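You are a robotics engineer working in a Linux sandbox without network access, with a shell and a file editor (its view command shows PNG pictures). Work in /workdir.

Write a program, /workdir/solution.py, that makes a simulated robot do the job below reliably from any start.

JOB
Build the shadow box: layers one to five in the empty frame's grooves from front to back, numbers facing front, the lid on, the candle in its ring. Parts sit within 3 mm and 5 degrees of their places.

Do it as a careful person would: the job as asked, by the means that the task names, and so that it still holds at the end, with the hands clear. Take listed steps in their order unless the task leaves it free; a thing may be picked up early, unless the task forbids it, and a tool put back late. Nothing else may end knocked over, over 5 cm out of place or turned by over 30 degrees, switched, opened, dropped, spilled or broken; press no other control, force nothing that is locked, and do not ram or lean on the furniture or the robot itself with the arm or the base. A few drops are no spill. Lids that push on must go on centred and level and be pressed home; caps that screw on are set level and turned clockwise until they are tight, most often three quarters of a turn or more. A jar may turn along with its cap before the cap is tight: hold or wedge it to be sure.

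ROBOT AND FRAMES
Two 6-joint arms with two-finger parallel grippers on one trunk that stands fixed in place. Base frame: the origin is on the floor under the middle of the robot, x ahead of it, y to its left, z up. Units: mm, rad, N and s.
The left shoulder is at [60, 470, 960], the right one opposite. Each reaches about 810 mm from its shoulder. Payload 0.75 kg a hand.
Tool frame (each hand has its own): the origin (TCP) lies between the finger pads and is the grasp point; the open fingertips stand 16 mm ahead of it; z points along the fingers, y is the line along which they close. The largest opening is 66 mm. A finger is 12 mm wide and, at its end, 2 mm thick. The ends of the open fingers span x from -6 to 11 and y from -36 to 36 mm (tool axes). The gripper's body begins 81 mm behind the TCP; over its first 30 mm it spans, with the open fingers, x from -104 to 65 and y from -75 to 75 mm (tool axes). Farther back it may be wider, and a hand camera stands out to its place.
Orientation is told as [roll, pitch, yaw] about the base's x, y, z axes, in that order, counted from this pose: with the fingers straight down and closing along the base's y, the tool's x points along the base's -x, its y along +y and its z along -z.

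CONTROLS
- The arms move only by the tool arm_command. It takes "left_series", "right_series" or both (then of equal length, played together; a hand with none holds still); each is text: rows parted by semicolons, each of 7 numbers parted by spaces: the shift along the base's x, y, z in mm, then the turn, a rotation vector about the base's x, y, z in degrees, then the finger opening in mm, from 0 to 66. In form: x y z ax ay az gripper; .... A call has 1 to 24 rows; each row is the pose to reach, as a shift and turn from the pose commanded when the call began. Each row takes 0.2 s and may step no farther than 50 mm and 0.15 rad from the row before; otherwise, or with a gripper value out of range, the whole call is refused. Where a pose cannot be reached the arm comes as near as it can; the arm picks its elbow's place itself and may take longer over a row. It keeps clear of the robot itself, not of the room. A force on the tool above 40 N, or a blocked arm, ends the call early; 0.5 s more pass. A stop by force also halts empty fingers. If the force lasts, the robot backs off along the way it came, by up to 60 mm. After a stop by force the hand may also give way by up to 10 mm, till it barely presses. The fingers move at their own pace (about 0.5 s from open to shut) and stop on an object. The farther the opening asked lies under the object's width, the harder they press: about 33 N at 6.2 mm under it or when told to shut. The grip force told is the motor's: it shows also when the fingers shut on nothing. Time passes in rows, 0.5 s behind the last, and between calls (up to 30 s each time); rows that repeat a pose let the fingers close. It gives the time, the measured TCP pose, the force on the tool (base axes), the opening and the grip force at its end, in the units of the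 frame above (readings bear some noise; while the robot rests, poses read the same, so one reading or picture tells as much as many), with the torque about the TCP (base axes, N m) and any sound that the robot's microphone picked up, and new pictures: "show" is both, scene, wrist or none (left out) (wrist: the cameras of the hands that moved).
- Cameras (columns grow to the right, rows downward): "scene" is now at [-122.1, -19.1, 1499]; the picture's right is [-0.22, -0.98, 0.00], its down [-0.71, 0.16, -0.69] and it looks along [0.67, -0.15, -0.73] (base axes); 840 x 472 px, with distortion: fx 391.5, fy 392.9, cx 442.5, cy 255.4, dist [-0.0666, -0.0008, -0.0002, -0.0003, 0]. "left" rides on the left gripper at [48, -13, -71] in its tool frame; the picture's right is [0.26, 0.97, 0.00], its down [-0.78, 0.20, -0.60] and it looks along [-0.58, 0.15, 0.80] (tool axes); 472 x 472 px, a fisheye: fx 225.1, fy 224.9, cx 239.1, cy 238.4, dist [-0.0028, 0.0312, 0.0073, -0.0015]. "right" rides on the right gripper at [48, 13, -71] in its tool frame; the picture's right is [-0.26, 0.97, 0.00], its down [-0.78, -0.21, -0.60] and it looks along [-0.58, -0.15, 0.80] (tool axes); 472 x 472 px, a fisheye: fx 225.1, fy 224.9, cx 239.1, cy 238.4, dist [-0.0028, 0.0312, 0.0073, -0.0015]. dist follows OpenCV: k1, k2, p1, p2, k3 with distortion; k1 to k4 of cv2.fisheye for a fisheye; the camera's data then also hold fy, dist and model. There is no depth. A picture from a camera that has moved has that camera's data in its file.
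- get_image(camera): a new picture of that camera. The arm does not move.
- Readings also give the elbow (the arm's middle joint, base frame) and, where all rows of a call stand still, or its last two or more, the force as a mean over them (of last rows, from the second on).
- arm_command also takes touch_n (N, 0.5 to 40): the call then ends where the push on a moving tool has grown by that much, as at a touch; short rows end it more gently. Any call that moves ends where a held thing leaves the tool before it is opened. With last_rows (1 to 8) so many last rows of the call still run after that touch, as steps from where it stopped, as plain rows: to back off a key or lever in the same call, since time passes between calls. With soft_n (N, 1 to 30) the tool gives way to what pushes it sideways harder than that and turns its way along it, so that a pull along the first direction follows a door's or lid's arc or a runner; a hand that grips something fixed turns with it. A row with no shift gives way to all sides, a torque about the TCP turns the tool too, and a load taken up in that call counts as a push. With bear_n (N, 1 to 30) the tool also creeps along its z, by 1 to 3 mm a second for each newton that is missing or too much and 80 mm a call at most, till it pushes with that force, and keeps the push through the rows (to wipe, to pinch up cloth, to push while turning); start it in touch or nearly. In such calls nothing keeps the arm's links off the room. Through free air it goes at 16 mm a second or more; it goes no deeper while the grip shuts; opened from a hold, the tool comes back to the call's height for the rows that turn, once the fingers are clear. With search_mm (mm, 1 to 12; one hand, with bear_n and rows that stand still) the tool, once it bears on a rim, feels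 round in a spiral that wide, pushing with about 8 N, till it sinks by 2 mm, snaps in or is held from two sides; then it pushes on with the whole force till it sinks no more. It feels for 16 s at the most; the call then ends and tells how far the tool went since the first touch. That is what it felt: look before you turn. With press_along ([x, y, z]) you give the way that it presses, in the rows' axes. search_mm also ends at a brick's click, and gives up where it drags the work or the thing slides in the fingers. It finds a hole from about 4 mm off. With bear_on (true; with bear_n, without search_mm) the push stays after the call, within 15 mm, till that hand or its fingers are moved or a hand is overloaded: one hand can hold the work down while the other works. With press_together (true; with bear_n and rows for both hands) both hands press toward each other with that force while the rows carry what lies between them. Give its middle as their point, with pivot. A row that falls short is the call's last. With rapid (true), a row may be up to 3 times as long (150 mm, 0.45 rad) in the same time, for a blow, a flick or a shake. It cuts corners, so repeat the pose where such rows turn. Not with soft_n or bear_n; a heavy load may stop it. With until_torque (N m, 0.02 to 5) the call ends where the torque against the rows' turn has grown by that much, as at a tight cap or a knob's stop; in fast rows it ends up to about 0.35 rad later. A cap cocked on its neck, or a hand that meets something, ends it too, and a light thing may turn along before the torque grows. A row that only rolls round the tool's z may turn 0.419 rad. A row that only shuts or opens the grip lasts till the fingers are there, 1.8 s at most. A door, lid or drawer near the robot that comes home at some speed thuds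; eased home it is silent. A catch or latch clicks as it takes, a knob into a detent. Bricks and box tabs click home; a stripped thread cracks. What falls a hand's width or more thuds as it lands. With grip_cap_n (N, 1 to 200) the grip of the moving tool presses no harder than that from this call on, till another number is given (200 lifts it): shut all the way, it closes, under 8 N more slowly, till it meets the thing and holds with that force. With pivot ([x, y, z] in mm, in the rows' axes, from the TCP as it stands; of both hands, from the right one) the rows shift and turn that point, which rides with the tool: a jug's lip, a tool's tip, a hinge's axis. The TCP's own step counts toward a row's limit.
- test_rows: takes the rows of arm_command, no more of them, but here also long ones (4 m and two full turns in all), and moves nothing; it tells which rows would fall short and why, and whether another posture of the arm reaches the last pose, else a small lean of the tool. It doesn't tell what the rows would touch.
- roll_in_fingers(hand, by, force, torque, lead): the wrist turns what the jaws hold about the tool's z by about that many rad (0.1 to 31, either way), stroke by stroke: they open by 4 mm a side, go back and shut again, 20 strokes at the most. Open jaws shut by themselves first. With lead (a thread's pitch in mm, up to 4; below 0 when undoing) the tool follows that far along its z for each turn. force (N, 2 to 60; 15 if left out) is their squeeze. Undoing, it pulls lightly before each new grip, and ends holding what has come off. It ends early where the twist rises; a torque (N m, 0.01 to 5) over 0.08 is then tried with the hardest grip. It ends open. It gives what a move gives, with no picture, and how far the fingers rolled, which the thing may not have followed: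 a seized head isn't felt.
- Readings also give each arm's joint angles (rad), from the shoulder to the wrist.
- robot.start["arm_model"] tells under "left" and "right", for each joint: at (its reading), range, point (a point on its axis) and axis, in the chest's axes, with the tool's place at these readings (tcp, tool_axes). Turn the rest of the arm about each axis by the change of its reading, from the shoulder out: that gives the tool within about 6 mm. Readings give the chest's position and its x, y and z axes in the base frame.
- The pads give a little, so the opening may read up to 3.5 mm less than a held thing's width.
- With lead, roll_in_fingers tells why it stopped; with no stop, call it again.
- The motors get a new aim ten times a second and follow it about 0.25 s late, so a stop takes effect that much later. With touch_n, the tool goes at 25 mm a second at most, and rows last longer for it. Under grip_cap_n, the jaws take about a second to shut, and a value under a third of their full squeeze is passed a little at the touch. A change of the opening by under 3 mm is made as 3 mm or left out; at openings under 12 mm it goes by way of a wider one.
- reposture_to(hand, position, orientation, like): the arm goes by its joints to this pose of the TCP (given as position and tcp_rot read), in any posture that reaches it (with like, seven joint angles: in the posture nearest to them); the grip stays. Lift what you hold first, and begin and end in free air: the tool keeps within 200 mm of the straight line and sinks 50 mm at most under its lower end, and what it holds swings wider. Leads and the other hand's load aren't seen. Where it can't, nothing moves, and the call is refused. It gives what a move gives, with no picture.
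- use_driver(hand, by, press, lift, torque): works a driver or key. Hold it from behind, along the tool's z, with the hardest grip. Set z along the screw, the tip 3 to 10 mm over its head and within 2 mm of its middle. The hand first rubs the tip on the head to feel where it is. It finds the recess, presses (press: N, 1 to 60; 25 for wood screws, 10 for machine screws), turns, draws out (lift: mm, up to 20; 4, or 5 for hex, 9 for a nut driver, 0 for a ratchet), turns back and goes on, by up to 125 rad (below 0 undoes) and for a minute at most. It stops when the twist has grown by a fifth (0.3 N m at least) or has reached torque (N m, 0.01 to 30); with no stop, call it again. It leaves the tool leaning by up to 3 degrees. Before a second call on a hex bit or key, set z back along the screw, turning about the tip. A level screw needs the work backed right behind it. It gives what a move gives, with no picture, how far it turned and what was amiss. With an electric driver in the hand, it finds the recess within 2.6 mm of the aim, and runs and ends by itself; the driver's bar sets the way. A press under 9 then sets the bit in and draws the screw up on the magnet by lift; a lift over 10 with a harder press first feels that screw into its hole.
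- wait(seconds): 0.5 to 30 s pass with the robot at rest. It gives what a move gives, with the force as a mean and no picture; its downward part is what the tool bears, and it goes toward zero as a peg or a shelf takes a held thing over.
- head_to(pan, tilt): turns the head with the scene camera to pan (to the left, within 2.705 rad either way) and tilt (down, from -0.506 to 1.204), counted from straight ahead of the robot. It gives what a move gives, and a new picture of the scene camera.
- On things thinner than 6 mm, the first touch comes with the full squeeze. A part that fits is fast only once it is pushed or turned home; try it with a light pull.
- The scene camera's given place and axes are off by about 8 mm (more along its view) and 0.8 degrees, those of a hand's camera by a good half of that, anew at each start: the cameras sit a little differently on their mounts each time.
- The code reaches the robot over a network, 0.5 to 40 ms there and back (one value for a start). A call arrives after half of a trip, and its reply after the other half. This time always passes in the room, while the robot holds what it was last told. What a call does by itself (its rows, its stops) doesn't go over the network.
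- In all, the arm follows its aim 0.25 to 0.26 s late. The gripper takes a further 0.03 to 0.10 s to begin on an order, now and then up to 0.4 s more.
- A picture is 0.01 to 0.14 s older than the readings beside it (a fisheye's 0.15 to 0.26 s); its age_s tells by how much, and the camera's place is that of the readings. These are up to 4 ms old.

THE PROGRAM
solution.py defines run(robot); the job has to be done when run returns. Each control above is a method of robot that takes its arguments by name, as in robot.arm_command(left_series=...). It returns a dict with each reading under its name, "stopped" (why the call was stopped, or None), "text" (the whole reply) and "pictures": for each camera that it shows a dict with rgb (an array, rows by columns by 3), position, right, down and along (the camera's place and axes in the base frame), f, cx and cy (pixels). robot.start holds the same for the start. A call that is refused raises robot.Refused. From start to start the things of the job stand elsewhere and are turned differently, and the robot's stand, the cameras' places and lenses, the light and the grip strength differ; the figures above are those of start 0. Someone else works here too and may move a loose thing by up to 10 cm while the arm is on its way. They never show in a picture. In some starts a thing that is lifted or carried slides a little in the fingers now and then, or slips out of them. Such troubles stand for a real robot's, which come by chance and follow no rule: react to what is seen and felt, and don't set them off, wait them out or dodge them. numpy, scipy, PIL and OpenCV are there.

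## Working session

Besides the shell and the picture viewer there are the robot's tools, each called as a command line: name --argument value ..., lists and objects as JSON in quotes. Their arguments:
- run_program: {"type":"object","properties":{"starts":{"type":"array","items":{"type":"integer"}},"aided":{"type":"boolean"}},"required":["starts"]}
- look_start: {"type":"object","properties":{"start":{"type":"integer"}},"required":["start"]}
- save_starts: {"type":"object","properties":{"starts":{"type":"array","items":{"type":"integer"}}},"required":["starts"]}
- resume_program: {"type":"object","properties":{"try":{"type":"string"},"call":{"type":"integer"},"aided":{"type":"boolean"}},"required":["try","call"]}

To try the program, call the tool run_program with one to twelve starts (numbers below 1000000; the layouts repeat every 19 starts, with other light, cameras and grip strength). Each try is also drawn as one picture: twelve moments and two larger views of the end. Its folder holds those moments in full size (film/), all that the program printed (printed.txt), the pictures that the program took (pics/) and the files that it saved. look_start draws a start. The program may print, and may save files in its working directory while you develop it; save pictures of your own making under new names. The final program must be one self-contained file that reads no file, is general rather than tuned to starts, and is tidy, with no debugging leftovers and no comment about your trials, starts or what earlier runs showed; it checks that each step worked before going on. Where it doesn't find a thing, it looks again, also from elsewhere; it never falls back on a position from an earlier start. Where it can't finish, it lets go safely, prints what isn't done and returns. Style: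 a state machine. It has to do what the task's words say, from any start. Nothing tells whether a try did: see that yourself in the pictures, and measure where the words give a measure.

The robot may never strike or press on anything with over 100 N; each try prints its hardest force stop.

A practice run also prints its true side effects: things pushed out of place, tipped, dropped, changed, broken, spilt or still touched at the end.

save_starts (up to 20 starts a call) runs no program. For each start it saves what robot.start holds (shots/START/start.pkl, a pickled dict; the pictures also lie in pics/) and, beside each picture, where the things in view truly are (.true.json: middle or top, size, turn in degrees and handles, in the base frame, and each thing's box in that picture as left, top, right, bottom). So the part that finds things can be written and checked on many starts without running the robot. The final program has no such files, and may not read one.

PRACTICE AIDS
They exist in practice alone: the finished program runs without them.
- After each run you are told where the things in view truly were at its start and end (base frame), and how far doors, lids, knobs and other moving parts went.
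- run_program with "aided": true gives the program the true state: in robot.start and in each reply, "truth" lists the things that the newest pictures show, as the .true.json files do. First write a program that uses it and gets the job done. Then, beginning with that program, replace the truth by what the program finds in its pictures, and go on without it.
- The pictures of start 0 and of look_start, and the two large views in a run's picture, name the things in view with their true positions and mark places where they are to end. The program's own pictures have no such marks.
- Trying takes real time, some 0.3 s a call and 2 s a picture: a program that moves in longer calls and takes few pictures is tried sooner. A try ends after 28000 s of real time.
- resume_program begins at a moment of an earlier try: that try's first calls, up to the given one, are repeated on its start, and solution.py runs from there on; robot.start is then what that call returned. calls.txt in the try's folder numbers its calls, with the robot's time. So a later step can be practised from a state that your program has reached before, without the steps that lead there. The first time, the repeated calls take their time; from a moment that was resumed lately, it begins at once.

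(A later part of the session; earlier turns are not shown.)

```bash
cd /workdir && cat dev/hooks.py && head -c 9000 runs/028_start406/log.txt
```

```text
# ---- dev only: prints
import time as _tm
wrap = lambda a: (a + np.pi) % (2 * np.pi) - np.pi
np.set_printoptions(suppress=True, precision=1, linewidth=200)
_T0 = _tm.process_time()
import builtins as _bi
_LOG = None
def print(*a, **k):
    k.pop('flush', None)
    if _LOG is None or str(a[0]).startswith(('Trouble', 'Not done', 'REFUSED', 'END')): _bi.print(*a, **k)
    if _LOG is not None: _bi.print(*a, **k, file=_LOG, flush=True)
def _hook(cls, name, after=None, before=None):
    f = getattr(cls, name)
    def g(s, *a, **k):
        if before: before(s, *a, **k)
        r = f(s, *a, **k)
        if after: after(s, r, *a, **k)
        return r
    g.__name__ = name
    setattr(cls, name, g)
def _n(j): return len(getattr(j.robot, '_log', ())) - 1
_last = {}
_hook(Fit, 'refine', lambda s, r, *a: _last.update(fit=s))
_hook(Fit, 'redo', lambda s, r, *a: _last.update(fit=s))
_snaps = []
def _snap(j, state):
    import copy
    plain = lambda o, skip: {k: copy.deepcopy(v) for k, v in vars(o).items() if k not in skip}
    _snaps.append(dict(call=_n(j), state=state, things={k: b.pose.copy() for k, b in j.bench.things.items()}, bench=plain(j.bench, ('things', 'platform')), platform=j.bench.platform.pose,
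                       arms={h: plain(a, ('robot',)) for h, a in j.arms.items()}, todo=[p.name for p in j.todo], plan=j.plan and plain(j.plan, ()),
                       job=plain(j, ('robot', 'bench', 'arms', 'todo', 'plan', 'begin'))))
def _restore(j, s):
    j.bench.things = {k: Body(SHAPES[k], p) for k, p in s['things'].items()}; vars(j.bench).update(s['bench']); vars(j).update({k.replace('numbers_read', 'inspected'): v for k, v in s['job'].items() if k != 'troubles'})
    for h, a in j.arms.items(): vars(a).update(__import__('copy').deepcopy(s['arms'][h]))
    j.bench.platform.pose = s.get('platform', pose(((lambda a: a.tool - a.reading)(j.arms['left']))[:3, 3] * [1, 1, 0]))
    j.todo = [p for p in PARTS if p.name in s['todo']]
    if s['plan']: j.plan = Plan.__new__(Plan); vars(j.plan).update(s['plan'])
    return getattr(j, s['state'].replace('read_numbers', 'inspect_holder'))
for _s in [n for n in list(vars(Job))[list(vars(Job)).index('begin'):] if callable(vars(Job)[n])]:
    _hook(Job, _s, before=lambda j, _s=_s: _snap(j, _s) or print('[%d %.0fs] %s %s' % (_n(j), _tm.process_time() - _T0, _s, j.todo[0].name if j.todo else ''), flush=True))
_hook(Job, 'choose', lambda j, r: j.todo and j.plan and print('   plan', j.plan.hand, 'tilt %.0f' % (np.arcsin(-j.plan.grip[2, 0]) / DEG), 'release', j.plan.release))
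_hook(Arm, 'calibrate', lambda a, r: _last.pop('cal') or print('   mount', a.hand, a.mount[:3, 3], '%.2f' % _last['fit'].quality), lambda a: _last.update(cal=a.calibrated or a.opening < 66))
_hook(Bench, 'register', lambda b, r, *a: print('   reg', ' '.join('%s %.2f' % x for x in r[1].items()), 'cam', r[0].freedoms[0].taken * r[0].freedoms[0].spread / [DEG, DEG, DEG, 1, 1, 1]))
_hook(Bench, 'face_layers', lambda b, r, *a: print('   faces', [(k, round(yaw_of(b.things[k].pose) / DEG), round(b.things[k].pose[0, 2] / DEG)) for k in LAYERS]))
_cnt = [0]
_hook(Arm, '_swing', lambda a, r, *x: _cnt.__setitem__(0, _cnt[0] + 1))
_hook(Arm, 'home_in', lambda a, r, tool, *x: print('      settle x%d' % _cnt[0], a.hand, (a.tool - tool)[:3, 3], 'Fz', a.push), lambda *a: _cnt.__setitem__(0, 0))
def _ins(j, r):
    print('   inserted to', round(j.height(), 1), j.miss(0).mean(0), 'Fz', j.worker.push, r.__name__)
_hook(Job, 'insert', _ins)
def _loc(j, r, arm, name):
    if j.plan and j.hold is None and arm is j.worker and name == j.part.name:
        print('   [%d] tool-grip' % _n(j), arm.tool[:3, 3] - (j.body.pose @ j.plan.grip)[:3, 3], turn_of(inverse(j.body.pose @ j.plan.grip) @ arm.tool) / DEG)
_hook(Job, 'locate', _loc)
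def _watch(j, r, *a, **k):
    f = _last['fit']; m = (apply(j.body.pose, j.part.feet) - apply(j.seat(), j.part.feet)) @ j.bench.things['frame'].pose[:3, :3]; h = (j.hold if j.hold is not None else inverse(j.plan.grip)) @ j.plan.grip; rel = inverse(j.seat()) @ j.body.pose
    print('   [%d] watch q' % _n(j), [round(100 * f.quality_of([i])) for i in range(len(f.sights))], 'n', [round(f.count_of([i])) for i in range(len(f.sights))], 'feet', m.mean(0).round(2), 'rot', turn_of(rel) / DEG, 'hold', h[:3, 3], turn_of(h) / DEG, flush=True)
_hook(Job, 'watch', _watch)
_TN = {1: 'green scene layer', 2: 'red scene layer', 3: 'teal scene layer', 4: 'purple scene layer', 5: 'blue scene layer', 'lid': 'shadow frame lid', 'candle': 'battery candle', 'frame': 'empty shadow frame', 'holder': 'slotted layer holder'}
def _true(j, name):
    r = j.robot._log[-1][2]
    t = {x['name']: x for x in (r.get('truth') or [])} if not isinstance(r, str) else {}
    if _TN[name] not in t or _TN['frame'] not in t: return ''
    f, b = t[_TN['frame']], t[_TN[name]]; F = pose([*f['centre'][:2], 749], [0, 0, f['yaw'] * DEG]) @ pose([0, -57.5, 0])
    c = apply(inverse(F), b['centre']); mine = apply(inverse(j.bench.things['frame'].pose), j.bench.things[name].middle)
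    return 'TRUE-mine %s yaw %d tilt %d' % ((c - mine).round(1), wrap((b['yaw'] - f['yaw']) * DEG) / DEG, b['tilt'])
_hook(Job, 'watch', lambda j, r, *a, **k: (lambda s: s and print('       ', s))(_true(j, j.part.name)))

def _once(j, state):
    def first():
        del j.begin
        return state
    j.begin = first
_hook(Bench, 'find', lambda b, r, v, name, h: print('   find', name, r, r and b.things[name].middle, r and round(yaw_of(b.things[name].pose) / DEG)))
_hook(Arm, 'grip', lambda a, r, o: print('   grip', a.hand, o, '->', a.width))

_fits = []
_hook(Fit, 'refine', lambda s, r, *a: _fits.append(s) or _fits.__delitem__(slice(0, -2)))
_hook(Job, 'sits', lambda j, r: print('   sits', r, ' | '.join('ev %.0f q %.2f n %.0f %s' % (f.evidence, f.quality, f.count_of(range(len(f.sights))), (f.freedoms[0].taken * f.freedoms[0].spread)[3:]) for f in _fits if f.sights[0][1][0].shape is SHAPES[j.part.name] and len(f.sights) < 3)))
_hook(Bench, 'find_layer', lambda b, r, v, n, h: print('   find_layer', n, r, b.things[n].middle, 'lean %.0f' % (lean_of(b.things[n].pose) / DEG), '%.2f' % _last['fit'].quality))
[0 0s] begin 1
   mount left [ 53.4 -15.1 -74.4] 1.00
   mount right [ 50.2  12.1 -76.7] 1.00
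[4 1s] survey 1
   find mat True [ 406.4 -160.4  744.5] 90
   find sample True [ 447.3 -479.2  825. ] -90
   find frame True [ 399.6 -121.5  802. ] -90
   find lid True [ 364.9 -300.6  775.5] -90
   find candle True [ 467.3 -283.8  793. ] 54
   find holder True [411.   67.8 759.5] 90
[5 8s] inspect_holder 1
   reg mat 0.94 frame 0.78 holder 0.69 cam [ -1.   -0.8   1.4   9.3 -12.2   3. ]
   faces [(1, -90, 3), (2, -90, 3), (3, -90, 3), (4, -90, 3), (5, -90, -3)]
[9 11s] choose 1
   plan left tilt -35 release 9
[9 11s] reach 1
   reg mat 0.96 frame 0.92 holder 0.84 cam [-1.   0.2  0.2  0.1 -2.1  0.7]
   [13] tool-grip [-1.4 -2.6 76.7] [-1.6 -0.8  0.6]
[13 13s] grasp 1
      settle x1 left [1.4 0.9 3.2] Fz 2.9
   reg mat 1.00 frame 0.92 holder 0.82 cam [-0.1 -0.1 -0.2  0.5 -0.7 -0.3]
   [15] tool-grip [ 1.8  0.5 31.5] [ 0.1 -0.1 -1. ]
      settle x1 left [-0.4 -0.6 -1.4] Fz 1.7
   reg mat 0.78 frame 0.93 holder 0.81 cam [ 0.  -0.1  0.1 -0.1  0.1 -0. ]
   [17] tool-grip [-0.  -0.8 -1.4] [-0.   0.1 -0.1]
   grip left 0.0 -> 0.7
[18 16s] lift 1
[19 16s] carry 1
[20 16s] post_watcher 1
   reg mat 0.95 frame 0.85 lid 0.99 holder 0.76 cam [-2.2 -4.  -0.4  9.6  4.3  9.9]
   [26] watch q [94, 69, 96] n [362, 104, 250] feet [  1.3   4.3 149.3] rot [0.6 0.  0.5] hold [ 2.4 -0.1 -1.9] [ 0.1 -0.5 -0.2]
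[26 20s] align 1
      settle x2 left [ 1.1 -0.3 -0.7] Fz 2.2
   [30] watch q [92, 73, 98] n [227, 117, 234] feet [  0.2   1.7 116.7] rot [0.1 0.  0.1] hold [ 2.4 -0.2 -2.2] [ 0.  -0.6 -0.2]
      settle x1 left [0.1 0.  0.4] Fz 1.8
   [33] watch q [87, 71, 96] n [253, 133, 251] feet [  0.6   0.1 100.1] rot [-0.1 -0.2  0.1] hold [ 2.6 -0.1 -2.6] [-0.1 -0.6 -0.2]
      settle x7 left [-0.4 -0.1  0.2] Fz 2.4
   [42] watch q [90, 70, 96] n [246, 133, 252] feet [ 0.1 -0.5 99.2] rot [0.  0.1 0. ] hold [ 2.6 -0.1 -3.1] [-0.1 -0.5 -0.2]
[42 28s] insert 1
   [49] watch q [94, 81, 93] n [274, 251, 130] feet [ 0.1  0.6 57. ] rot [ 0.4 -0.4  0. ] hold [ 1.3 -0.1 -2.7] [-0.  -0.2 -0. ]
   inserted to 5.6 [-0.3 -0.4  5.6] Fz 2.0 release
[55 30s] release 1
   grip left 12.0 -> 11.5
[57 31s] check 1
   reg mat 0.94 frame 0.84 lid 0.97 holder 0.77 cam [-0.   0.1 -0.1 -1.  -0.1  0.5]
   sits True ev 46 q 0.89 n 51 [0.2 0.3 0.2]
   grip left 66.0 -> 66.1
[64 33s] survey 2
   reg mat 0.92 sample 0.93 frame 0.81 lid 0.97 holder 0.76 cam [-0.5  0.2 -0.  -1.  -7.8 10.3]
   find candle True [ 466.3 -282.6  793. ] 155
[65 36s] choose 2
   plan left tilt -35 release 17
[65 37s] reach 2
   reg mat 0.89 frame 0.93 holder 0.87 cam [-0.1 -0.  -0.1  0.6  1.5  0.3]
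   [68] tool-grip [-3.5  4.3 69.6] [-1.7 -1.7 -0.1]
[68 39s] grasp 2
      settle x2 left [-0.6 -0.7 -1.1] Fz 2.5
   reg mat 0.99 frame 0.88 holder 0.89 cam [-0.1  0.1 -0.  -0.6 -1.2 -0.4]
   [71] tool-grip [ 0.1 -1.6 27.2] [ 0.1 -0.2 -0. ]
      settle x1 left [ 0.1 -0.2  1.1] Fz 2.0
   reg mat 1.00 frame 0.90 holder 0.84 cam [-0.  -0.  -0.1 -0.4 -0.1 -0.8]
   [73] tool-grip [0.6 0.1 1.8] [-0.2  0.1  0.3]
   grip left 0.0 -> 0.7
[74 43s] lift 2
[75 43s] carry 2
[76 43s] post_watcher 2
   reg mat 0.94 frame 0.87 lid 0.98 candle 1.00 holder 0.91 cam [ 0.1  0.1  0.   0.   1.8 -0.4]
   [82] watch q [94, 77, 97] n [341, 103, 209] feet [ -1.2   2.1 153.7] rot [1.3 0.1 0.2] hold [ 0.6 -0.   0.2] [ 0.  -0.4 -0.1]
[82 48s] align 2
      settle x3 left [ 0.3 -0.1 -0.2] Fz 0.8
   [87] watch q [91, 82, 95] n [228, 120, 203] feet [  0.8   0.7 117.8] rot [-0.2 -0.3 -0.4] hold [ 0.7 -0.2  0.3] [ 0.1 -0.4 -0.1]
      settle x5 left [ 0.3 -0.2 -0.3] Fz 2.1
   [94] watch q [93, 80, 94] n [192, 140, 217] feet [ 0.5  0.1 98.5] rot [-0.1  0.1  0.1] hold [ 0.5 -0.2  0.4] [-0.1 -0.4 -0.1]
[94 53s] insert 2
   [101] watch q [93, 79, 93] n [318, 211, 141] feet [ 0.8  0.1 58. ] rot [0.2 0.1 0. ] hold [ 0.3 -0.1  0.1] [ 0.  -0.4 -0. ]
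   inserted to 15.0 [-0.4  0.6 15. ] Fz 2.4 release
[106 56s] release 2
   grip left 12.0 -> 11.5
[108 56s] check 2
   reg mat 0.96 frame 0.88 lid 0.98 candle 0.88 holder 0.94 cam [-0.1  0.  -0.1 -0.6  0.1  0.4]
   sits True ev 36 q 0.76 n 48 [0.3 0.2 0.3]
   grip left 66.0 -> 66.1
[115 58s] survey 3
   reg mat 0.92 sample 0.93 frame 0.83 lid 0.97 candle 0.98 holder 0.82 cam [-0.5  0.1 -0.1  0.  -7.7  9.9]
[116 61s] choose 3
   plan right tilt 20 release 5
[116 62s] reach 3
   reg mat 1.00 holder 0.88 cam [ 0.3 -1.7 -0.5 -1.8 -3.9 -2.4]
   [119] tool-grip [  5.8 -12.6  67.8] [0.9 0.4 1.5]
[119 63s] grasp 3
      settle x2 right [-0.4 -0.3 -0.3] Fz 1.5
   reg mat 0.89 holder 0.82 cam [-0.1  0.3  0.2 -1.   0.5  2.5]
   [122] tool-grip [ 0.6  1.7 26.8] [-0.3 -0.2  0.1]
      settle x1 right [-1.   0.4 -0.4] Fz 2.2
   reg mat 0.99 holder 0.87 cam [-0.2 -0.3 -0.3  0.4 -1.  -0.9]
   [124] tool-grip [-0.7  0.  -0.6] [-0.1  0.   0.4]
   grip right 0.0 -> 0.7
[125 65s] lift 3
[126 65s] carry 3
[127 66s] post_watcher 3
   reg mat 0.99 frame 0.83 lid 0.98 candle 0.85 holder 0.94 cam [-0.8  0.1 -1.3 -0.6 -0.5 -0.1]
   [133] watch q [84, 85, 93] n [301, 235, 335] feet [ -4.8   2.4 164.3] rot [0.7 2.5 0.1] hold [-1.  -0.1 -1. ] [-0.1 -0.1 -0. ]
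[133 71s] align 3
      settle x1 right [-1.3 -0.4 -0. ] Fz 2.0
   [136] watch q [78, 92, 96] n [302, 306, 330] feet [  0.4  -1.2 118.3] rot [ 0.1 -0.1  0.1] hold [-0.3 -0.1 -0.9] [-0.1 -0.2 -0. ]
      settle x3 right [ 0.6 -0.1  0.6] Fz 1.5
   [141] watch q [78, 88, 92] n [219, 367, 205] feet [ 0.1  0.1 99.6] rot [-0.1 -0.  -0.1] hold [-0.6 -0.1 -1.2] [-0.1 -0.1 -0. ]
[141 76s] insert 3
   [148] watch q [80, 79, 93] n [266, 468, 128] feet [ 0.1  0.8 58.6] rot [ 0.3  0.  -0.4] hold [-0.8 -0.  -1.8] [-0.  -0.1 -0. ]
   inserted to 4.9 [-0.2  0.   4.9] Fz 2.3 release
[154 79s] release 3
   grip right 12.0 -> 11.5
[156 79s] check 3
   reg mat 0.99 frame 0.80 lid 0.98 candle 0.51 holder 0.93 cam [ 0.  -0.2  0.2  0.2 -0.1 -0.4]
   sits True ev 18 q 0.57 n 32 [0.2 0.2 0.3]
   grip right 66.0 -> 66.1
[163 82s] survey 4
   reg mat 0.92 sample 0.94 frame 0.84 lid 0.97 candle 0.98 holder 0.80 cam [-0.5  0.2 -0.1 -1.  -7.2  9.8]
[164 83s] choose 4
   plan right tilt -30 release 5
[164 84s] reach 4
   reg mat 0.74 frame 0.86 holder 0.80 cam [-0.3 -0.5 -0.3  1.5  0.8 -2.1]
   [167] tool-grip [ -8.6 -13.8  66.7] [ 1.8 -1.9  0.2]
[167 86s] grasp 4
      settle x2 right [-0.3 -0.3 -0.9] Fz 2.9
   reg mat 0.85 frame 0.52 holder 0.88 cam [ 0.1 -0.1 -0.1  0.4 -0.9 -0.6]
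   [170] tool-grip [ 0.2  1.2 27.5] [ 0.2  0.  -0.1]
      settle x1 right [-0.2 -0.6  1.9] Fz 2.5
   reg mat 0.89 frame 0.65 holder 0.84 cam [ 0.1  0.1 -0.2 -0.1  0.2  0.2]
   [172] tool-grip [-0.2  0.1  1.8] [-0.3  0.  -0. ]
   grip right 0.0 -> 0.7
[173 90s] lift 4
[174 90s] carry 4
[175 90s] post_watcher 4
   reg mat 0.99 frame 0.87 lid 0.97 candle 0.96 holder 0.92 cam [-0.1 -0.  -0.1 -0.6 -0.3 -0.2]
   [181] watch q [93, 97, 93] n [362, 106, 242] feet [ -3.6   2.8 154. ] rot [ 0.6  1.3 -0. ] hold [-0.8  0.1  0.8] [-0.2  0.4  0. ]
[181 95s] align 4
      settle x2 right [-0.5  0.9 -0.7] Fz 1.2
   [185] watch q [94, 91, 93] n [361, 165, 256] feet [ -0.9  -0.8 117.3] rot [0.  0.1 0.3] hold [-1.2  0.   0.3] [-0.2  0.5  0.1]
      settle x5 right [ 0.3 -0.5 -0.8] Fz 1.0
   [192] watch q [94, 95, 89] n [265, 167, 212] feet [ 6.1  0.1 91.5] rot [-0.3 -3.9  0. ] hold [-2.8 -0.   5. ] [ 0.2 -3.4  0. ]
      settle x4 right [ 0.4  0.4 -0.4] Fz 1.0
   [198] watch q [93, 91, 93] n [272, 159, 206] feet [ 0.2  1.  98.7] rot [ 0.3 -0.1  0.6] hold [-2.7 -0.   5.3] [ 0.2 -3.5  0. ]
[198 102s] insert 4
   [205] watch q [94, 93, 95] n [268, 193, 132] feet [ 0.3  0.3 56.9] rot [ 0.5 -0.  -0. ] hold [-2.7  0.1  4.8] [ 0.  -3.4 -0. ]
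   inserted to 3.0 [-0.4  0.2  3. ] Fz 2.0 release
[211 105s] release 4
   grip right 12.0 -> 11.5
[213 105s] check 4
   reg mat 0.99 frame 0.88 lid 0.97 candle 0.89 holder 0.91 cam [ 0.1 -0.  -0.   0.2  0.2 -0. ]
   sits True ev 34 q 0.90 n 38 [0.3 0.3 0.2]
   grip right 66.0 -> 66.1
[220 107s] survey 5
   reg mat 0.91 sample 0.94 frame 0.85 lid 0.97 candle 0.98 holder 0.77 cam [-0.6  0.2 -0.1 -0.6 -6.8  9.2]
[221 109s] choose 5
   plan right tilt -20 release 5
[221 109s] reach 5
   reg mat 0.87 frame 0.81 holder 0.80 cam [ 0.6 -0.4 -0.   0.9  3.4 -0.6]
   [224] tool-grip [-7.  -7.9 70. ] [ 1.3 -1.   0.1]
[224 111s] grasp 5
      settle x2 right [0.3 0.3 0.9] Fz 2.5
   reg mat 0.83 frame 0.87 holder 0.87 cam [-0.  -0.1 -0.  -0.  -1.1 -0.5]
   [227] tool-grip [ 0.3  1.7 29. ] [-0.1  0.1 -0. ]
      settle x1 right [ 1.1 -0.3  0.2] Fz 2.2
   reg mat 0.60 frame 0.79 holder 0.83 cam [ 0.1 -0.1 -0.1  0.4  0.1 -0.1]
   [229] tool-grip [ 1.3 -0.   0.3] [-0.3  0.1  0.3]
   grip right 0.0 -> 0.7
[230 114s] lift 5
[231 114s] carry 5
[232 114s] post_watcher 5
   reg mat 0.99 frame 0.88 lid 0.97 candle 1.00 holder 0.99 cam [-0.1  0.  -0.1  0.3  0.4 -0.1]
   [238] watch q [93, 94, 98] n [340, 169, 162] feet [ -1.4   0.7 165.4] rot [ 0.8  1.9 -0.5] hold [ 0.   0.1 -0.3] [-0.2  0.5  0.1]
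[238 118s] align 5
      settle x1 right [-0.7 -0.6 -1.2
```

```bash
cd /workdir && ls runs/027_start406 && cat runs/027_start406/printed.txt && cut -c1-200 runs/027_start406/calls.txt | sed -n 1,140p | awk '{print substr($0,1,110)}' | head -60; ls runs/027_start406/pics | head -100 | tr '\n' ' '
```

```text
calls.txt
film
film.png
pics
printed.txt
solution.py
Trouble with layer 1: it cannot be lined up
Trouble with layer 1: the left arm stopped: stopped in row 20 (left hand): the held thing left the tool; the commanded pose is now the measured one
Trouble with layer 1: it does not stand in the holder
Trouble with layer 1: it does not stand in the holder
Trouble with layer 1: it does not stand in the holder
Trouble with layer 1: it does not stand in the holder
Trouble with layer 1: it does not stand in the holder
Trouble with layer 1: it does not stand in the holder
Trouble with layer 1: it does not stand in the holder
Not done: layer 1, layer 2, layer 3, layer 4, layer 5, the lid, the candle
1 5.1 s arm_command
2 5.1 s get_image
3 9.0 s arm_command
4 9.0 s get_image
5 10.2 s head_to
6 26.5 s arm_command
7 31.8 s arm_command
8 32.9 s arm_command
9 32.9 s get_image
10 43.0 s arm_command
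11 48.3 s arm_command
12 51.8 s arm_command
13 51.8 s get_image
14 58.3 s arm_command
15 58.3 s get_image
16 65.2 s arm_command
17 65.2 s get_image
18 68.4 s arm_command
19 71.5 s arm_command
20 76.7 s arm_command
21 82.9 s arm_command
22 88.2 s arm_command
23 91.2 s arm_command
24 91.2 s get_image
25 93.4 s get_image
26 93.4 s get_image
27 99.3 s arm_command
28 103.6 s arm_command
29 108.0 s arm_command
30 108.0 s get_image
31 108.0 s get_image
32 114.6 s arm_command
33 119.4 s arm_command
34 124.2 s arm_command
35 128.9 s arm_command
36 133.7 s arm_command
37 138.4 s arm_command
38 143.2 s arm_command
39 143.2 s get_image
40 143.2 s get_image
41 150.1 s arm_command
42 154.9 s arm_command
43 159.7 s arm_command
44 164.4 s arm_command
45 169.2 s arm_command
46 173.9 s arm_command
47 174.0 s get_image
48 174.0 s get_image
49 181.0 s arm_command
50 185.7 s arm_command
51 190.5 s arm_command
52 195.3 s arm_command
53 200.0 s arm_command
54 204.8 s arm_command
55 209.6 s arm_command
56 214.3 s arm_command
57 219.1 s arm_command
58 223.8 s arm_command
59 228.6 s arm_command
60 233.3 s arm_command
000_left.json 000_left.png 000_right.json 000_right.png 000_scene.json 000_scene.png 003_left.json 003_left.png 005_right.json 005_right.png 006_scene.json 006_scene.png 012_left.json 012_left.png 018_left.json 018_left.png 021_left.json 021_left.png 024_left.json 024_left.png 035_right.json 035_right.png 036_left.json 036_left.png 038_right.json 038_right.png 044_left.json 044_left.png 045_right.json 045_right.png 057_left.json 057_left.png 058_right.json 058_right.png 068_left.json 068_left.png 069_right.json 069_right.png 086_left.json 086_left.png 087_right.json 087_right.png 093_left.json 093_left.png 094_right.json 094_right.png 097_left.json 097_left.png 098_right.json 098_right.png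 110_scene.json 110_scene.png 111_scene.json 111_scene.png 118_right.json 118_right.png 119_left.json 119_left.png 120_right.json 120_right.png 124_left.json 124_left.png 125_right.json 125_right.png 127_left.json 127_left.png 128_right.json 128_right.png 134_left.json 134_left.png 135_right.json 135_right.png 143_left.json 143_left.png 144_right.json 144_right.png 150_left.json 150_left.png 151_right.json 151_right.png 158_left.json 158_left.png 159_right.json 159_right.png 166_left.json 166_left.png 167_right.json 167_right.png 172_left.json 172_left.png 173_right.json 173_right.png 179_left.json 179_left.png 180_right.json 180_right.png 188_left.json 188_left.png 189_right.json 189_right.png 
```

```bash
cd /workdir && head -c 2500 runs/028_start403/log.txt; cat src/30_vision.py
```

```text
[0 0s] begin 1
   mount left [ 44.9 -18.5 -72.7] 1.00
   mount right [ 49.1  11.  -78.1] 0.87
[4 0s] survey 1
   find mat True [397.8   1.1 744.5] 89
   find sample True [ 431.7 -307.9  825. ] -91
   find frame True [370.9  53.1 802. ] 99
   find lid True [ 355.8 -135.   775.5] -91
   find candle True [ 455.5 -119.4  793. ] -89
   find holder True [403.  223.9 759.5] -90
[5 7s] inspect_holder 1
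   reg mat 0.97 frame 0.96 holder 0.62 cam [  0.7   1.9  -1.4  -7.7 -12.3  -3.1]
   faces [(1, -91, 3), (2, -91, 3), (3, -91, 3), (4, -91, 3), (5, -91, -3)]
[8 10s] choose 1
   plan left tilt -30 release 9
[8 10s] reach 1
   reg mat 0.86 frame 0.84 holder 0.88 cam [ 0.9 -0.   0.1 -1.2  2.9  0.2]
   [10] tool-grip [-1.  -4.5 74.3] [0.2 1.3 0.6]
[10 12s] grasp 1
      settle x2 left [-0.4  0.2  0.1] Fz 2.3
   reg mat 1.00 cam [-0.  -0.   0.  -0.1  0.8 -0.7]
   reg mat 1.00 cam [ 0.  -0.1  0.   0.   1.  -0.7]
   reg mat 1.00 cam [ 0.  -0.   0.  -0.   1.  -0.7]
Trouble with layer 1: the holder is not where it was
[13 14s] back_off 1
   grip left 66.0 -> 66.1
[18 14s] begin 1
[18 14s] survey 1
   reg mat 0.96 sample 0.92 frame 0.94 lid 0.98 holder 0.72 cam [ -0.3   0.6  -0.1 -10.6  -4.9 -12. ]
   find candle True [ 456.7 -120.1  793. ] 165
[19 18s] choose 1
   plan left tilt -25 release 9
[19 18s] reach 1
   reg mat 0.76 frame 0.82 holder 0.85 cam [-0.2  0.1 -0.2 -0.9 -2.3 -0.9]
   [22] tool-grip [-5.6  4.1 72.3] [ 0.8 -0.8 -0.3]
[22 19s] grasp 1
      settle x2 left [-0.2  0.4 -0.7] Fz 2.3
   reg mat 1.00 holder 0.88 cam [ 0.  -0.2  0.1  0.3  0.6 -0.5]
   [25] tool-grip [ 0.3 -0.  27.9] [ 0.2 -0.   0.3]
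      settle x1 left [-0.1 -0.2  0.1] Fz 1.6
   reg mat 1.00 holder 0.89 cam [-0.  -0.1 -0.1  0.3  0.1  0.5]
   [27] tool-grip [-0.5 -0.5 -0.3] [-0.1 -0.1 -0.1]
   grip left 0.0 -> 0.6
[28 21s] lift 1
[29 21s] carry 1
[32 21s] post_watcher 1
   reg mat 0.63 frame 0.87 candle 0.83 holder 0.78 cam [ -0.4   0.2  -2.1  -1.  -10.2  -2.2]
   [38] watch q [90, 89, 95] n [480, 68, 143] feet [  4.3   4.3 145.3] rot [ 2.9 -0.5 -0.4] hold [ 0.6 -0.  -1.2] [0.1 2.3 0. ]
[38 26s] align 1
      settle x2 left [0.4 0.5 1.4] Fz 2.3
   [42] watch q [88, 97, 95] n [481, 45, 211] feet [ -0.2  -0.1 119.1] rot [ 0.1  0.1 -0.1] hold [ 0.8 -0.  -1.1] [0.  2.  0.1]
      settle x1 left [-0.5  0.  -1.3] Fz 2.2
   [45] watch q [88, 97, 86] n [428, 57, 165] feet [ 0.1  0.1 98.1] rot [-0.2  0.2 -0.1] hold [ 0.5 -0.  -1.5] [0.1 2.4 0. ]
[45 29s] insert 1
   [52] watch q [90, 95, 89] n [439, 85, 125]

# ---------------------------------------------------------------- seeing

GOOD_FIT = 0.4


def best_first(entry):
    """The key that sorts (score, ...) entries."""
    return -entry[0]


def hue_of(colours):
    return unit(colours + 12).astype(np.float32)


class View:
    """One picture, its lens, and where its camera is believed to be."""

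    def __init__(self, picture):
        self.rgb = np.asarray(picture["rgb"], np.float32)
        self.focal = np.array([picture["f"], picture.get("fy", picture["f"])], float)
        self.centre = np.array([picture["cx"], picture["cy"]], float)
        self.dist = np.asarray(picture.get("dist", np.zeros(5)), float)
        self.fisheye = picture.get("model") == "fisheye"
        axes = np.array([picture["right"], picture["down"], picture["along"]], float).T
        self.pose = pose(picture["position"], Rotation.from_matrix(axes).as_matrix())
        pale = self.rgb.min(2)
        white = np.median(self.rgb[pale >= 0.8 * np.percentile(pale, 97)], axis=0) + 1
        self.brightness, self.tint = white.mean(), white / white.mean()
        self._slopes, self._likeness = {}, {}

    def _bend(self, t):
        k, t2 = self.dist, t * t
        if self.fisheye:
            return t * (1 + t2 * (k[0] + t2 * (k[1] + t2 * (k[2] + t2 * k[3]))))
        return t * (1 + t2 * (k[0] + t2 * (k[1] + t2 * k[4])))

    def project(self, points):
        local = apply(inverse(self.pose), points)
        radius = np.hypot(local[..., 0], local[..., 1]) + 1e-9
        angle = np.minimum(np.arctan2(radius, local[..., 2]), 1.5 if self.fisheye else 1.05)
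        scale = self._bend(angle if self.fisheye else np.tan(angle)) / radius
        return local[..., :2] * scale[..., None] * self.focal + self.centre

    def rays(self, pixels):
        flat = (np.asarray(pixels, float) - self.centre) / self.focal
        radius = np.linalg.norm(flat, axis=-1) + 1e-12
        t = radius.copy()
        for _ in range(10):
            t += radius - self._bend(t)
        angle = t if self.fisheye else np.arctan(t)
        local = np.concatenate([flat * (np.sin(angle) / radius)[..., None], np.cos(angle)[..., None]], -1)
        return local @ self.pose[:3, :3].T

    def inside(self, pixels, margin=4):
        size = np.array(self.rgb.shape[1::-1])
        within = np.all((pixels >= margin) & (pixels <= size - 1 - margin), axis=-1)
        if self.fisheye:
            within &= np.linalg.norm(pixels - self.centre, axis=-1) < 1.16 * self.focal[0] - margin
        return within

    def sample(self, pixels):
        pixels = np.asarray(pixels, np.float32)
        return cv2.remap(self.rgb, pixels[..., 0], pixels[..., 1], cv2.INTER_CUBIC, borderMode=cv2.BORDER_REPLICATE)

    def nearest(self, image, pixels):
        at = np.clip(np.rint(pixels).astype(int), 0, np.array(self.rgb.shape[1::-1]) - 1)
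        return image[at[..., 1], at[..., 0]]

    def slopes(self, blur):
        if blur not in self._slopes:
            soft = cv2.GaussianBlur(self.rgb, (0, 0), blur)
            self._slopes[blur] = np.concatenate([cv2.Sobel(soft, -1, 1, 0), cv2.Sobel(soft, -1, 0, 1)], 2) * blur / 8
        return self._slopes[blur]

    @cached_property
    def balanced(self):
        """The picture with the white of the bench set to a fixed grey."""
        return cv2.GaussianBlur(self.rgb, (0, 0), 0.7) * 210 / (self.brightness * self.tint)

    @cached_property
    def hues(self):
        return hue_of(self.balanced)

    def _nearness(self, colour):
        paint = np.array(colour, np.float32)
        light = np.clip(self.balanced @ paint / (paint @ paint), 0.5, 1.25)
        miss = np.linalg.norm(self.balanced - light[..., None] * paint, axis=2)
        return np.exp(-0.5 * (miss / (0.06 * np.linalg.norm(self.balanced, axis=2) + 5)) ** 2)

    def likeness(self, colour):
        """How well each pixel passes for a colour, in light or shade, rather than for the background (0 to 1)."""
        if colour not in self._likeness:
            backgrounds = (WHITE, TEAL, GREY)
            if colour == ANY_LAYER:
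                own = np.max([self.likeness(one) for one in (WALNUT, *LAYER_COLOURS.values())], axis=0)
            else:
                own = self._nearness(colour)
            if colour not in backgrounds + (ANY_LAYER,):
                own *= np.minimum(1, own / (np.max([self.likeness(one) for one in backgrounds], axis=0) + 1e-3))
            self._likeness[colour] = own
        return self._likeness[colour]

    def colour_share(self, colour, points):
        """The mean likeness at points in space; the last axis but one runs over the points."""
        return self.nearest(self.likeness(colour), self.project(points)).mean(-1)


def cast(scene, origin, rays, shrink=0.0):
    """Distance, shaded colour and index of the body that each ray meets first."""
    distance, colour, index = np.full(len(rays), np.inf), np.zeros((len(rays), 3)), np.full(len(rays), -1)
    for number, body in enumerate(scene):
        axes = body.pose[:3, :3]
        start, local = (origin - body.pose[:3, 3]) @ axes, rays @ axes
        some = np.flatnonzero(body.shape.may_meet(start, local))
        if len(some):
            far, paint, normal = body.shape.cast(start, local[some], shrink)
            nearer = far < distance[some]
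            shade = 0.62 + 0.38 * np.clip(normal[nearer] @ axes[2], -0.5, 1)
            some = some[nearer]
            distance[some], colour[some], index[some] = far[nearer], paint[nearer] * shade[:, None], number
    return distance, colour, index


class Outline:
    """Points on the visible edges of some bodies, each with the colour step expected across it."""

    def __init__(self, view, scene, bodies, spacing=2.5):
        eye = view.pose[:3, 3]
        edges = np.concatenate([np.concatenate([apply(b.pose, b.shape.edges[:, :2]),
                                                b.shape.edges[:, 2:] @ b.pose[:3, :3].T], 1) for b in bodies])
        facing = np.einsum("nij,nj->ni", edges[:, 2:], eye - edges[:, 0]) > 0
        smooth = np.einsum("ni,ni->n", edges[:, 2], edges[:, 3]) > 0.9
        numbers = np.flatnonzero(np.where(smooth, facing[:, 0] != facing[:, 1], facing.any(1)))
        sights = unit(edges[numbers, :2] - eye)
        counts = np.maximum(1, np.linalg.norm(sights[:, 1] - sights[:, 0], axis=1) * view.focal[0] // spacing)
        numbers = np.repeat(numbers, counts.astype(int))
        share = np.concatenate([np.zeros(0)] + [(np.arange(n) + 0.5) / n for n in counts])
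        run = edges[numbers, 1] - edges[numbers, 0]
        points = edges[numbers, 0] + share[:, None] * run
        pixels = view.project(points)
        tangent = unit(view.project(points + 0.1 * unit(run)) - pixels)
        normals = np.stack([-tangent[:, 1], tangent[:, 0]], 1)
        depth = np.linalg.norm(points - eye, axis=1)
        keep = np.flatnonzero(view.inside(pixels))
        keep = keep[cast(scene, eye, unit(points[keep] - eye), 0.02)[0] > depth[keep] - 0.2]
        colours, distances, met = map(np.array, zip(*[
            self._expected(view, scene, pixels[keep] + offset * normals[keep], depth[keep])
            for offset in (-1.8, -0.3, 0.3, 1.8)]))
        own, behind = np.isin(met, [scene.index(body) for body in bodies]), np.abs(distances - depth[keep])
        ahead = np.where(own[1] == own[2], behind[2] < behind[1], own[2])
        foot = (own[1] != own[2]) & (np.where(ahead, behind[1], behind[2]) < 2)  # where it stands, in its own shadow
        colours[foot & ~own] *= 0.65
        for unknown, known in ((0, 2), (1, 2), (2, 1), (3, 1)):
            blank = np.isnan(colours[unknown, :, 0])
            colours[unknown, blank] = np.maximum(colours[known, blank].mean(1, keepdims=True), 70)
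        ratios = np.diff(np.log(colours + 10), axis=0)
        steps = np.linalg.norm(ratios, axis=2)
        clean = (steps[1] > 0.2) & (steps[0] < 0.15) & (steps[2] < 0.15)
        keep = keep[clean]
        self.view, self.bodies = view, bodies
        self.points, self.pixels, self.normals = points[keep], pixels[keep], normals[keep]
        self.step = unit(colours[2, clean] - colours[1, clean])
        self.slack = np.hypot(1, 0.5 * view.focal[0] / depth[keep])  # near by, the model's own errors show
        contrast = np.maximum(ratios[1].std(1) / 0.12, (np.abs(ratios[1].mean(1)) - 0.5) / 0.4)
        self.sureness = np.clip(contrast * ~foot, 0.25, 1)[clean]  # shadows and mere shading may hide an edge
        self.inward = np.where(ahead[clean, None], 2.0, -2.0) * self.normals
        self.hues, self.outer_hues = hue_of(np.where(ahead[:, None], colours[[2, 1]], colours[[1, 2]])[:, clean])

    @staticmethod
    def _expected(view, scene, pixels, depth):
        distance, colour, index = cast(scene, view.pose[:3, 3], view.rays(pixels))
        colour *= 1 - 0.2 * np.clip((distance - depth) / 40, 0, 1)[:, None]
        colour[index < 0] = np.nan
        return colour, distance, index

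    def belongs(self, pixels, some=slice(None)):
        """Whether the colour just inside each of the pixels is the body's own (0 to 1)."""
        seen = self.view.nearest(self.view.hues, pixels + self.inward[some])
        return np.minimum(1, 1.4 * np.exp((np.einsum("knc,nc->kn", seen, self.hues[some]) - 1) / 0.12 ** 2))

    def parts_hues(self):
        """Whether the hue changes across each point as it should; unlike the brightness, it does so in shadow too."""
        inner, outer = (self.view.nearest(self.view.hues, self.pixels + side * self.inward) for side in (1, -1))
        change = self.hues - self.outer_hues
        size = np.linalg.norm(change, axis=1)
        return (size > 0.2) & (np.linalg.norm(inner - outer - change, axis=1) < size / 2)

    def measure(self, reach):
        """How far across each point the matching edge lies in the picture, and how clear it is (0 to 1)."""
        offsets = np.arange(-reach - 1.5, reach + 1.51, 0.5)
        line = self.pixels[:, None] + offsets[:, None] * self.normals[:, None]
        tangent = np.stack([self.normals[:, 1], -self.normals[:, 0]], 1)[:, None]
        profile = sum(self.view.sample(line + k * tangent) for k in (-1, 0, 1)) / 3
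        rise = profile[:, 4:] + profile[:, 3:-1] - profile[:, 1:-3] - profile[:, :-4]
        match = np.einsum("nkc,nc->nk", rise, self.step)
        offsets = offsets[3:-3]
        before, here, after = match[:, :-2], match[:, 1:-1], match[:, 2:]
        likeness = np.clip(here / (np.linalg.norm(rise[:, 1:-1], axis=2) + 1e-6), 0, 1)
        own = self.belongs(line[:, 3:-3].transpose(1, 0, 2)).T
        merit = np.sqrt(np.maximum(here, 0)) * likeness * own * np.exp(-0.5 * (offsets / reach) ** 2)
        merit *= (here >= before) & (here > after)
        best = (np.arange(len(merit)), merit.argmax(1))
        shift = np.clip((before[best] - after[best]) / np.minimum(before[best] - 2 * here[best] + after[best], -1e-6),
                        -1, 1)
        return offsets[best[1]] + shift / 4, (merit[best] > 0) * own[best] * np.clip((here[best] - 8) / 25, 0, 1)


class Freedom:
    """A small unknown motion that some bodies and cameras share, in the axes of a reference pose.

    spread holds its likely size: three turns, then three shifts.  Steps are counted in spreads.
    """

    def __init__(self, movers, reference, spread):
        self.movers, self.reference, self.spread = movers, reference.copy(), np.asarray(spread, float)
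        self.taken = np.zeros(6)

    def move(self, step):
        twist = step * self.spread
        motion = self.reference @ pose(twist[3:], twist[:3]) @ inverse(self.reference)
        for mover in self.movers:
            mover.pose = motion @ mover.pose
        self.reference, self.taken = motion @ self.reference, self.taken + step

    def sense(self, outline):
        """1 if it moves what is outlined, -1 if it moves the camera, 0 if both or neither."""
        return (outline.bodies[0] in self.movers) - (outline.view in self.movers)

    def pixels(self, outline, steps, some=slice(None)):
        """Where an outline's points would be seen after each of the steps."""
        twists = steps * self.spread * abs(self.sense(outline))
        turns, shifts = Rotation.from_rotvec(twists[:, :3]).as_matrix(), twists[:, None, 3:]
        local = apply(inverse(self.reference), outline.points[some])
        moved = (local - shifts) @ turns if self.sense(outline) < 0 else local @ turns.transpose(0, 2, 1) + shifts
        return outline.view.project(apply(self.reference, moved))


class Fit:
    """Lays bodies onto pictures by way of some freedoms.  A sight is a view and bodies in it that move as one."""

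    def __init__(self, scene, sights, freedoms):
        self.scene, self.sights, self.freedoms = scene, sights, freedoms
        self.start = self.end = [(mover, mover.pose) for freedom in freedoms for mover in freedom.movers]
        self.points, self.hits = np.zeros((2, len(sights), 2, 2))  # summed over the directions across the edges

    @property
    def quality(self):
        return self.quality_of(range(len(self.sights)))

    def quality_of(self, sights):
        """The share of the outline points of some sights that lie on an edge in the picture."""
        return np.trace(self.hits[sights].sum(0)) / max(self.count_of(sights), 1)

    def weakest_of(self, sights):
        """That share for the direction in which it is least; it is low for a box that has slid along itself."""
        hits, points, prior = self.hits[sights].sum(0), self.points[sights].sum(0), 5 * np.eye(2)
        return eigvalsh(hits + self.quality_of(sights) * prior, points + prior)[0]

    def count_of(self, sights):
        return np.trace(self.points[sights].sum(0))

    @property
    def evidence(self):
        """How many outline points lie on an edge in the pictures."""
        return np.trace(self.hits.sum(0))

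    def _outlines(self):
        outlines = {number: Outline(view, self.scene, bodies) for number, (view, bodies) in enumerate(self.sights)}
        return {number: outline for number, outline in outlines.items() if len(outline.points) >= 8}

    def _match(self, outline, steps, blur):
        some = np.linspace(0, len(outline.points) - 1, int(min(len(outline.points), 6 * len(outline.points) ** 0.5)))
        some, view = some.astype(int), outline.view
        weights = (outline.normals[some, :, None] * outline.step[some, None]).reshape(-1, 6).astype(np.float32)
        pixels = self.freedoms[0].pixels(outline, steps, some)
        match = np.einsum("knc,nc->kn", view.nearest(view.slopes(blur), pixels), weights)
        return np.clip(match / 14, -0.3, 1) * (0.3 + 0.7 * outline.belongs(pixels, some))

    def search(self, tries=500):
        """A wide random search over the first freedom, for when the bodies may be many pixels off."""
        random, freedom = np.random.default_rng(0), self.freedoms[0]
        for blur, width in ((3.0, 1.0), (1.8, 0.35), (1.2, 0.15)):
            outlines = [outline for outline in self._outlines().values() if freedom.sense(outline)]
            best = np.zeros((1, 6))
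            for narrowing in (1.0, 0.5, 0.3, 0.15) if outlines else ():
                guesses = random.choice(best, tries) + random.normal(size=(tries, 6)) * width * narrowing
                steps = np.vstack([best, guesses])
                score = np.hstack([self._match(outline, steps, blur) for outline in outlines]).mean(1)
                best = steps[np.argsort(0.003 * ((freedom.taken + steps) ** 2).sum(1) - score)[:12]]
            freedom.move(best[0])
        return self

    def _slope(self, outline):
        probes = np.eye(6) * 1e-3
        return np.hstack([np.einsum("knc,nc->nk", freedom.pixels(outline, probes) - outline.pixels, outline.normals)
                          for freedom in self.freedoms]) * 1e3

    def refine(self, reaches=(3, 2, 1.5)):
        """Robust least squares, over all freedoms, on the edges within so many pixels of the outlines."""
        for reach in reaches:
            outlines = self._outlines()
            self.points[:] = self.hits[:] = 0
            if not outlines:
                break
            offset, weight, slack, sureness, parted = np.hstack(
                [(*outline.measure(reach), outline.slack, outline.sureness, outline.parts_hues())
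                 for outline in outlines.values()])
            slope = np.vstack([self._slope(outline) for outline in outlines.values()]) / slack[:, None]
            offset /= slack
            taken, miss = np.concatenate([freedom.taken for freedom in self.freedoms]), offset
            for scale in reach * np.array([0.8, 0.5, 0.3, 0.25, 0.25]):
                trust = weight / (1 + (miss / scale) ** 2) ** 1.5 / 0.6 ** 2
                step = np.linalg.solve(slope.T @ (slope * trust[:, None]) + np.eye(len(taken)),
                                       slope.T @ (trust * offset) - taken)
                miss = offset - slope @ step
            for freedom, own in zip(self.freedoms, step.reshape(-1, 6)):
                freedom.move(own)
            owner = np.concatenate([np.full(len(outline.points), number) for number, outline in outlines.items()])
            normals = np.vstack([outline.normals for outline in outlines.values()])
            across = np.einsum("n,ni,nj->nij", sureness, normals, normals)
            np.add.at(self.points, owner, across)
            hits = np.maximum((np.abs(miss) < 0.75) * np.minimum(2 * weight, 1), 0.7 * parted)
            np.add.at(self.hits, owner, across * hits[:, None, None])
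        return self

    def undo(self):
        self.end = [(mover, mover.pose) for mover, _ in self.start]
        for mover, start in self.start:
            mover.pose = start
        return self

    def redo(self):
        for mover, end in self.end:
            mover.pose = end
        return self


def best_of(attempt, ways, lead=0.02):
    """Tries a fit in several ways and keeps the best; the first way is given a lead."""
    fits = [attempt(way).undo() for way in ways]
    return max(fits, key=lambda fit: fit.quality + lead * (fit is fits[0])).redo()


class Stencil:
    """Points on a shape and just beside it, as seen from one side, with the colours that belong there."""

    def __init__(self, view, shape, place):
        eye = apply(inverse(place), view.pose[:3, 3])
        rays = unit(np.random.default_rng(0).uniform(shape.low - 12, shape.high + 12, (1200, 3)) - eye)
        distance, colours, _ = shape.cast(eye, rays)
        around = shape.cast(eye, rays, -10.0)[0]
        around[np.isfinite(shape.cast(eye, rays, -2.5)[0])] = np.inf
        palette, counts = np.unique(colours[np.isfinite(distance)], axis=0, return_counts=True)
        patches = [(np.where((colours == colour).all(1), distance, np.inf), colour, weight)
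                   for colour, weight in zip(palette, np.sqrt(counts) / np.sqrt(counts).sum())]
        self.view, self.groups = view, []
        for depth, colour, weight in patches + [(around, palette[counts.argmax()], -0.7)]:
            some = np.flatnonzero(np.isfinite(depth))[:int(6 + 70 * abs(weight))]
            if len(some):
                self.groups.append((eye + rays[some] * depth[some, None], tuple(colour), weight))

    def score(self, places):
        axes, shifts = places[:, :3, :3].transpose(0, 2, 1), places[:, None, :3, 3]
        return sum(weight * self.view.colour_share(colour, points @ axes + shifts)
                   for points, colour, weight in self.groups)


def likely_places(view, shape, region, rest=np.eye(4)):
    """Places at the mat's height that suit a shape by colour, with their scores, the best first.

    region is a middle and half the sides of a rectangle; rest tells how the shape stands or lies.
    """
    random, eye, found = np.random.default_rng(0), view.pose[:3, 3], []
    middle, sides = np.asarray(region, float)

    def places(spots):
        result = np.tile(np.eye(4), (len(spots), 1, 1))
        result[:, :3, :3] = Rotation.from_rotvec(spots[:, 2:] * UP).as_matrix()
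        result[:, :2, 3], result[:, 2, 3] = spots[:, :2], MAT_TOP
        return result @ rest

    for aspect in np.arange(24) * np.pi / 12:
        stencil = Stencil(view, shape, places(np.array([[eye[0] + np.hypot(*(middle - eye[:2])), eye[1], aspect]]))[0])
        points, colour, _ = max(stencil.groups, key=lambda group: group[2])
        pixels = np.argwhere(view.likeness(colour) > 0.5)[:, ::-1]
        if not len(pixels):
            continue
        rays, points = view.rays(random.choice(pixels, 6000)), apply(rest, random.choice(points, 6000))
        yaws = aspect + np.arctan2(rays[:, 1], rays[:, 0])
        spots = eye + rays * (MAT_TOP + points[:, 2:] - eye[2]) / np.minimum(rays[:, 2:], -0.01)
        spots -= Rotation.from_rotvec(yaws[:, None] * UP).apply(points)
        spots[:, 2] = yaws
        spots = spots[np.all(np.abs(spots[:, :2] - middle) < sides, axis=1)][:500]
        if not len(spots):
            continue
        for width in (12, 6, 3, 1.5):
            spots = spots[np.argsort(-stencil.score(places(spots)))[:10]]
            spots = np.vstack([spots, random.choice(spots, 120) + random.normal(size=(120, 3)) * width * [1, 1, 0.008]])
        scores = stencil.score(places(spots))
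        found.append((scores.max(), places(spots)[scores.argmax()]))
    return sorted(found, key=best_first)
```

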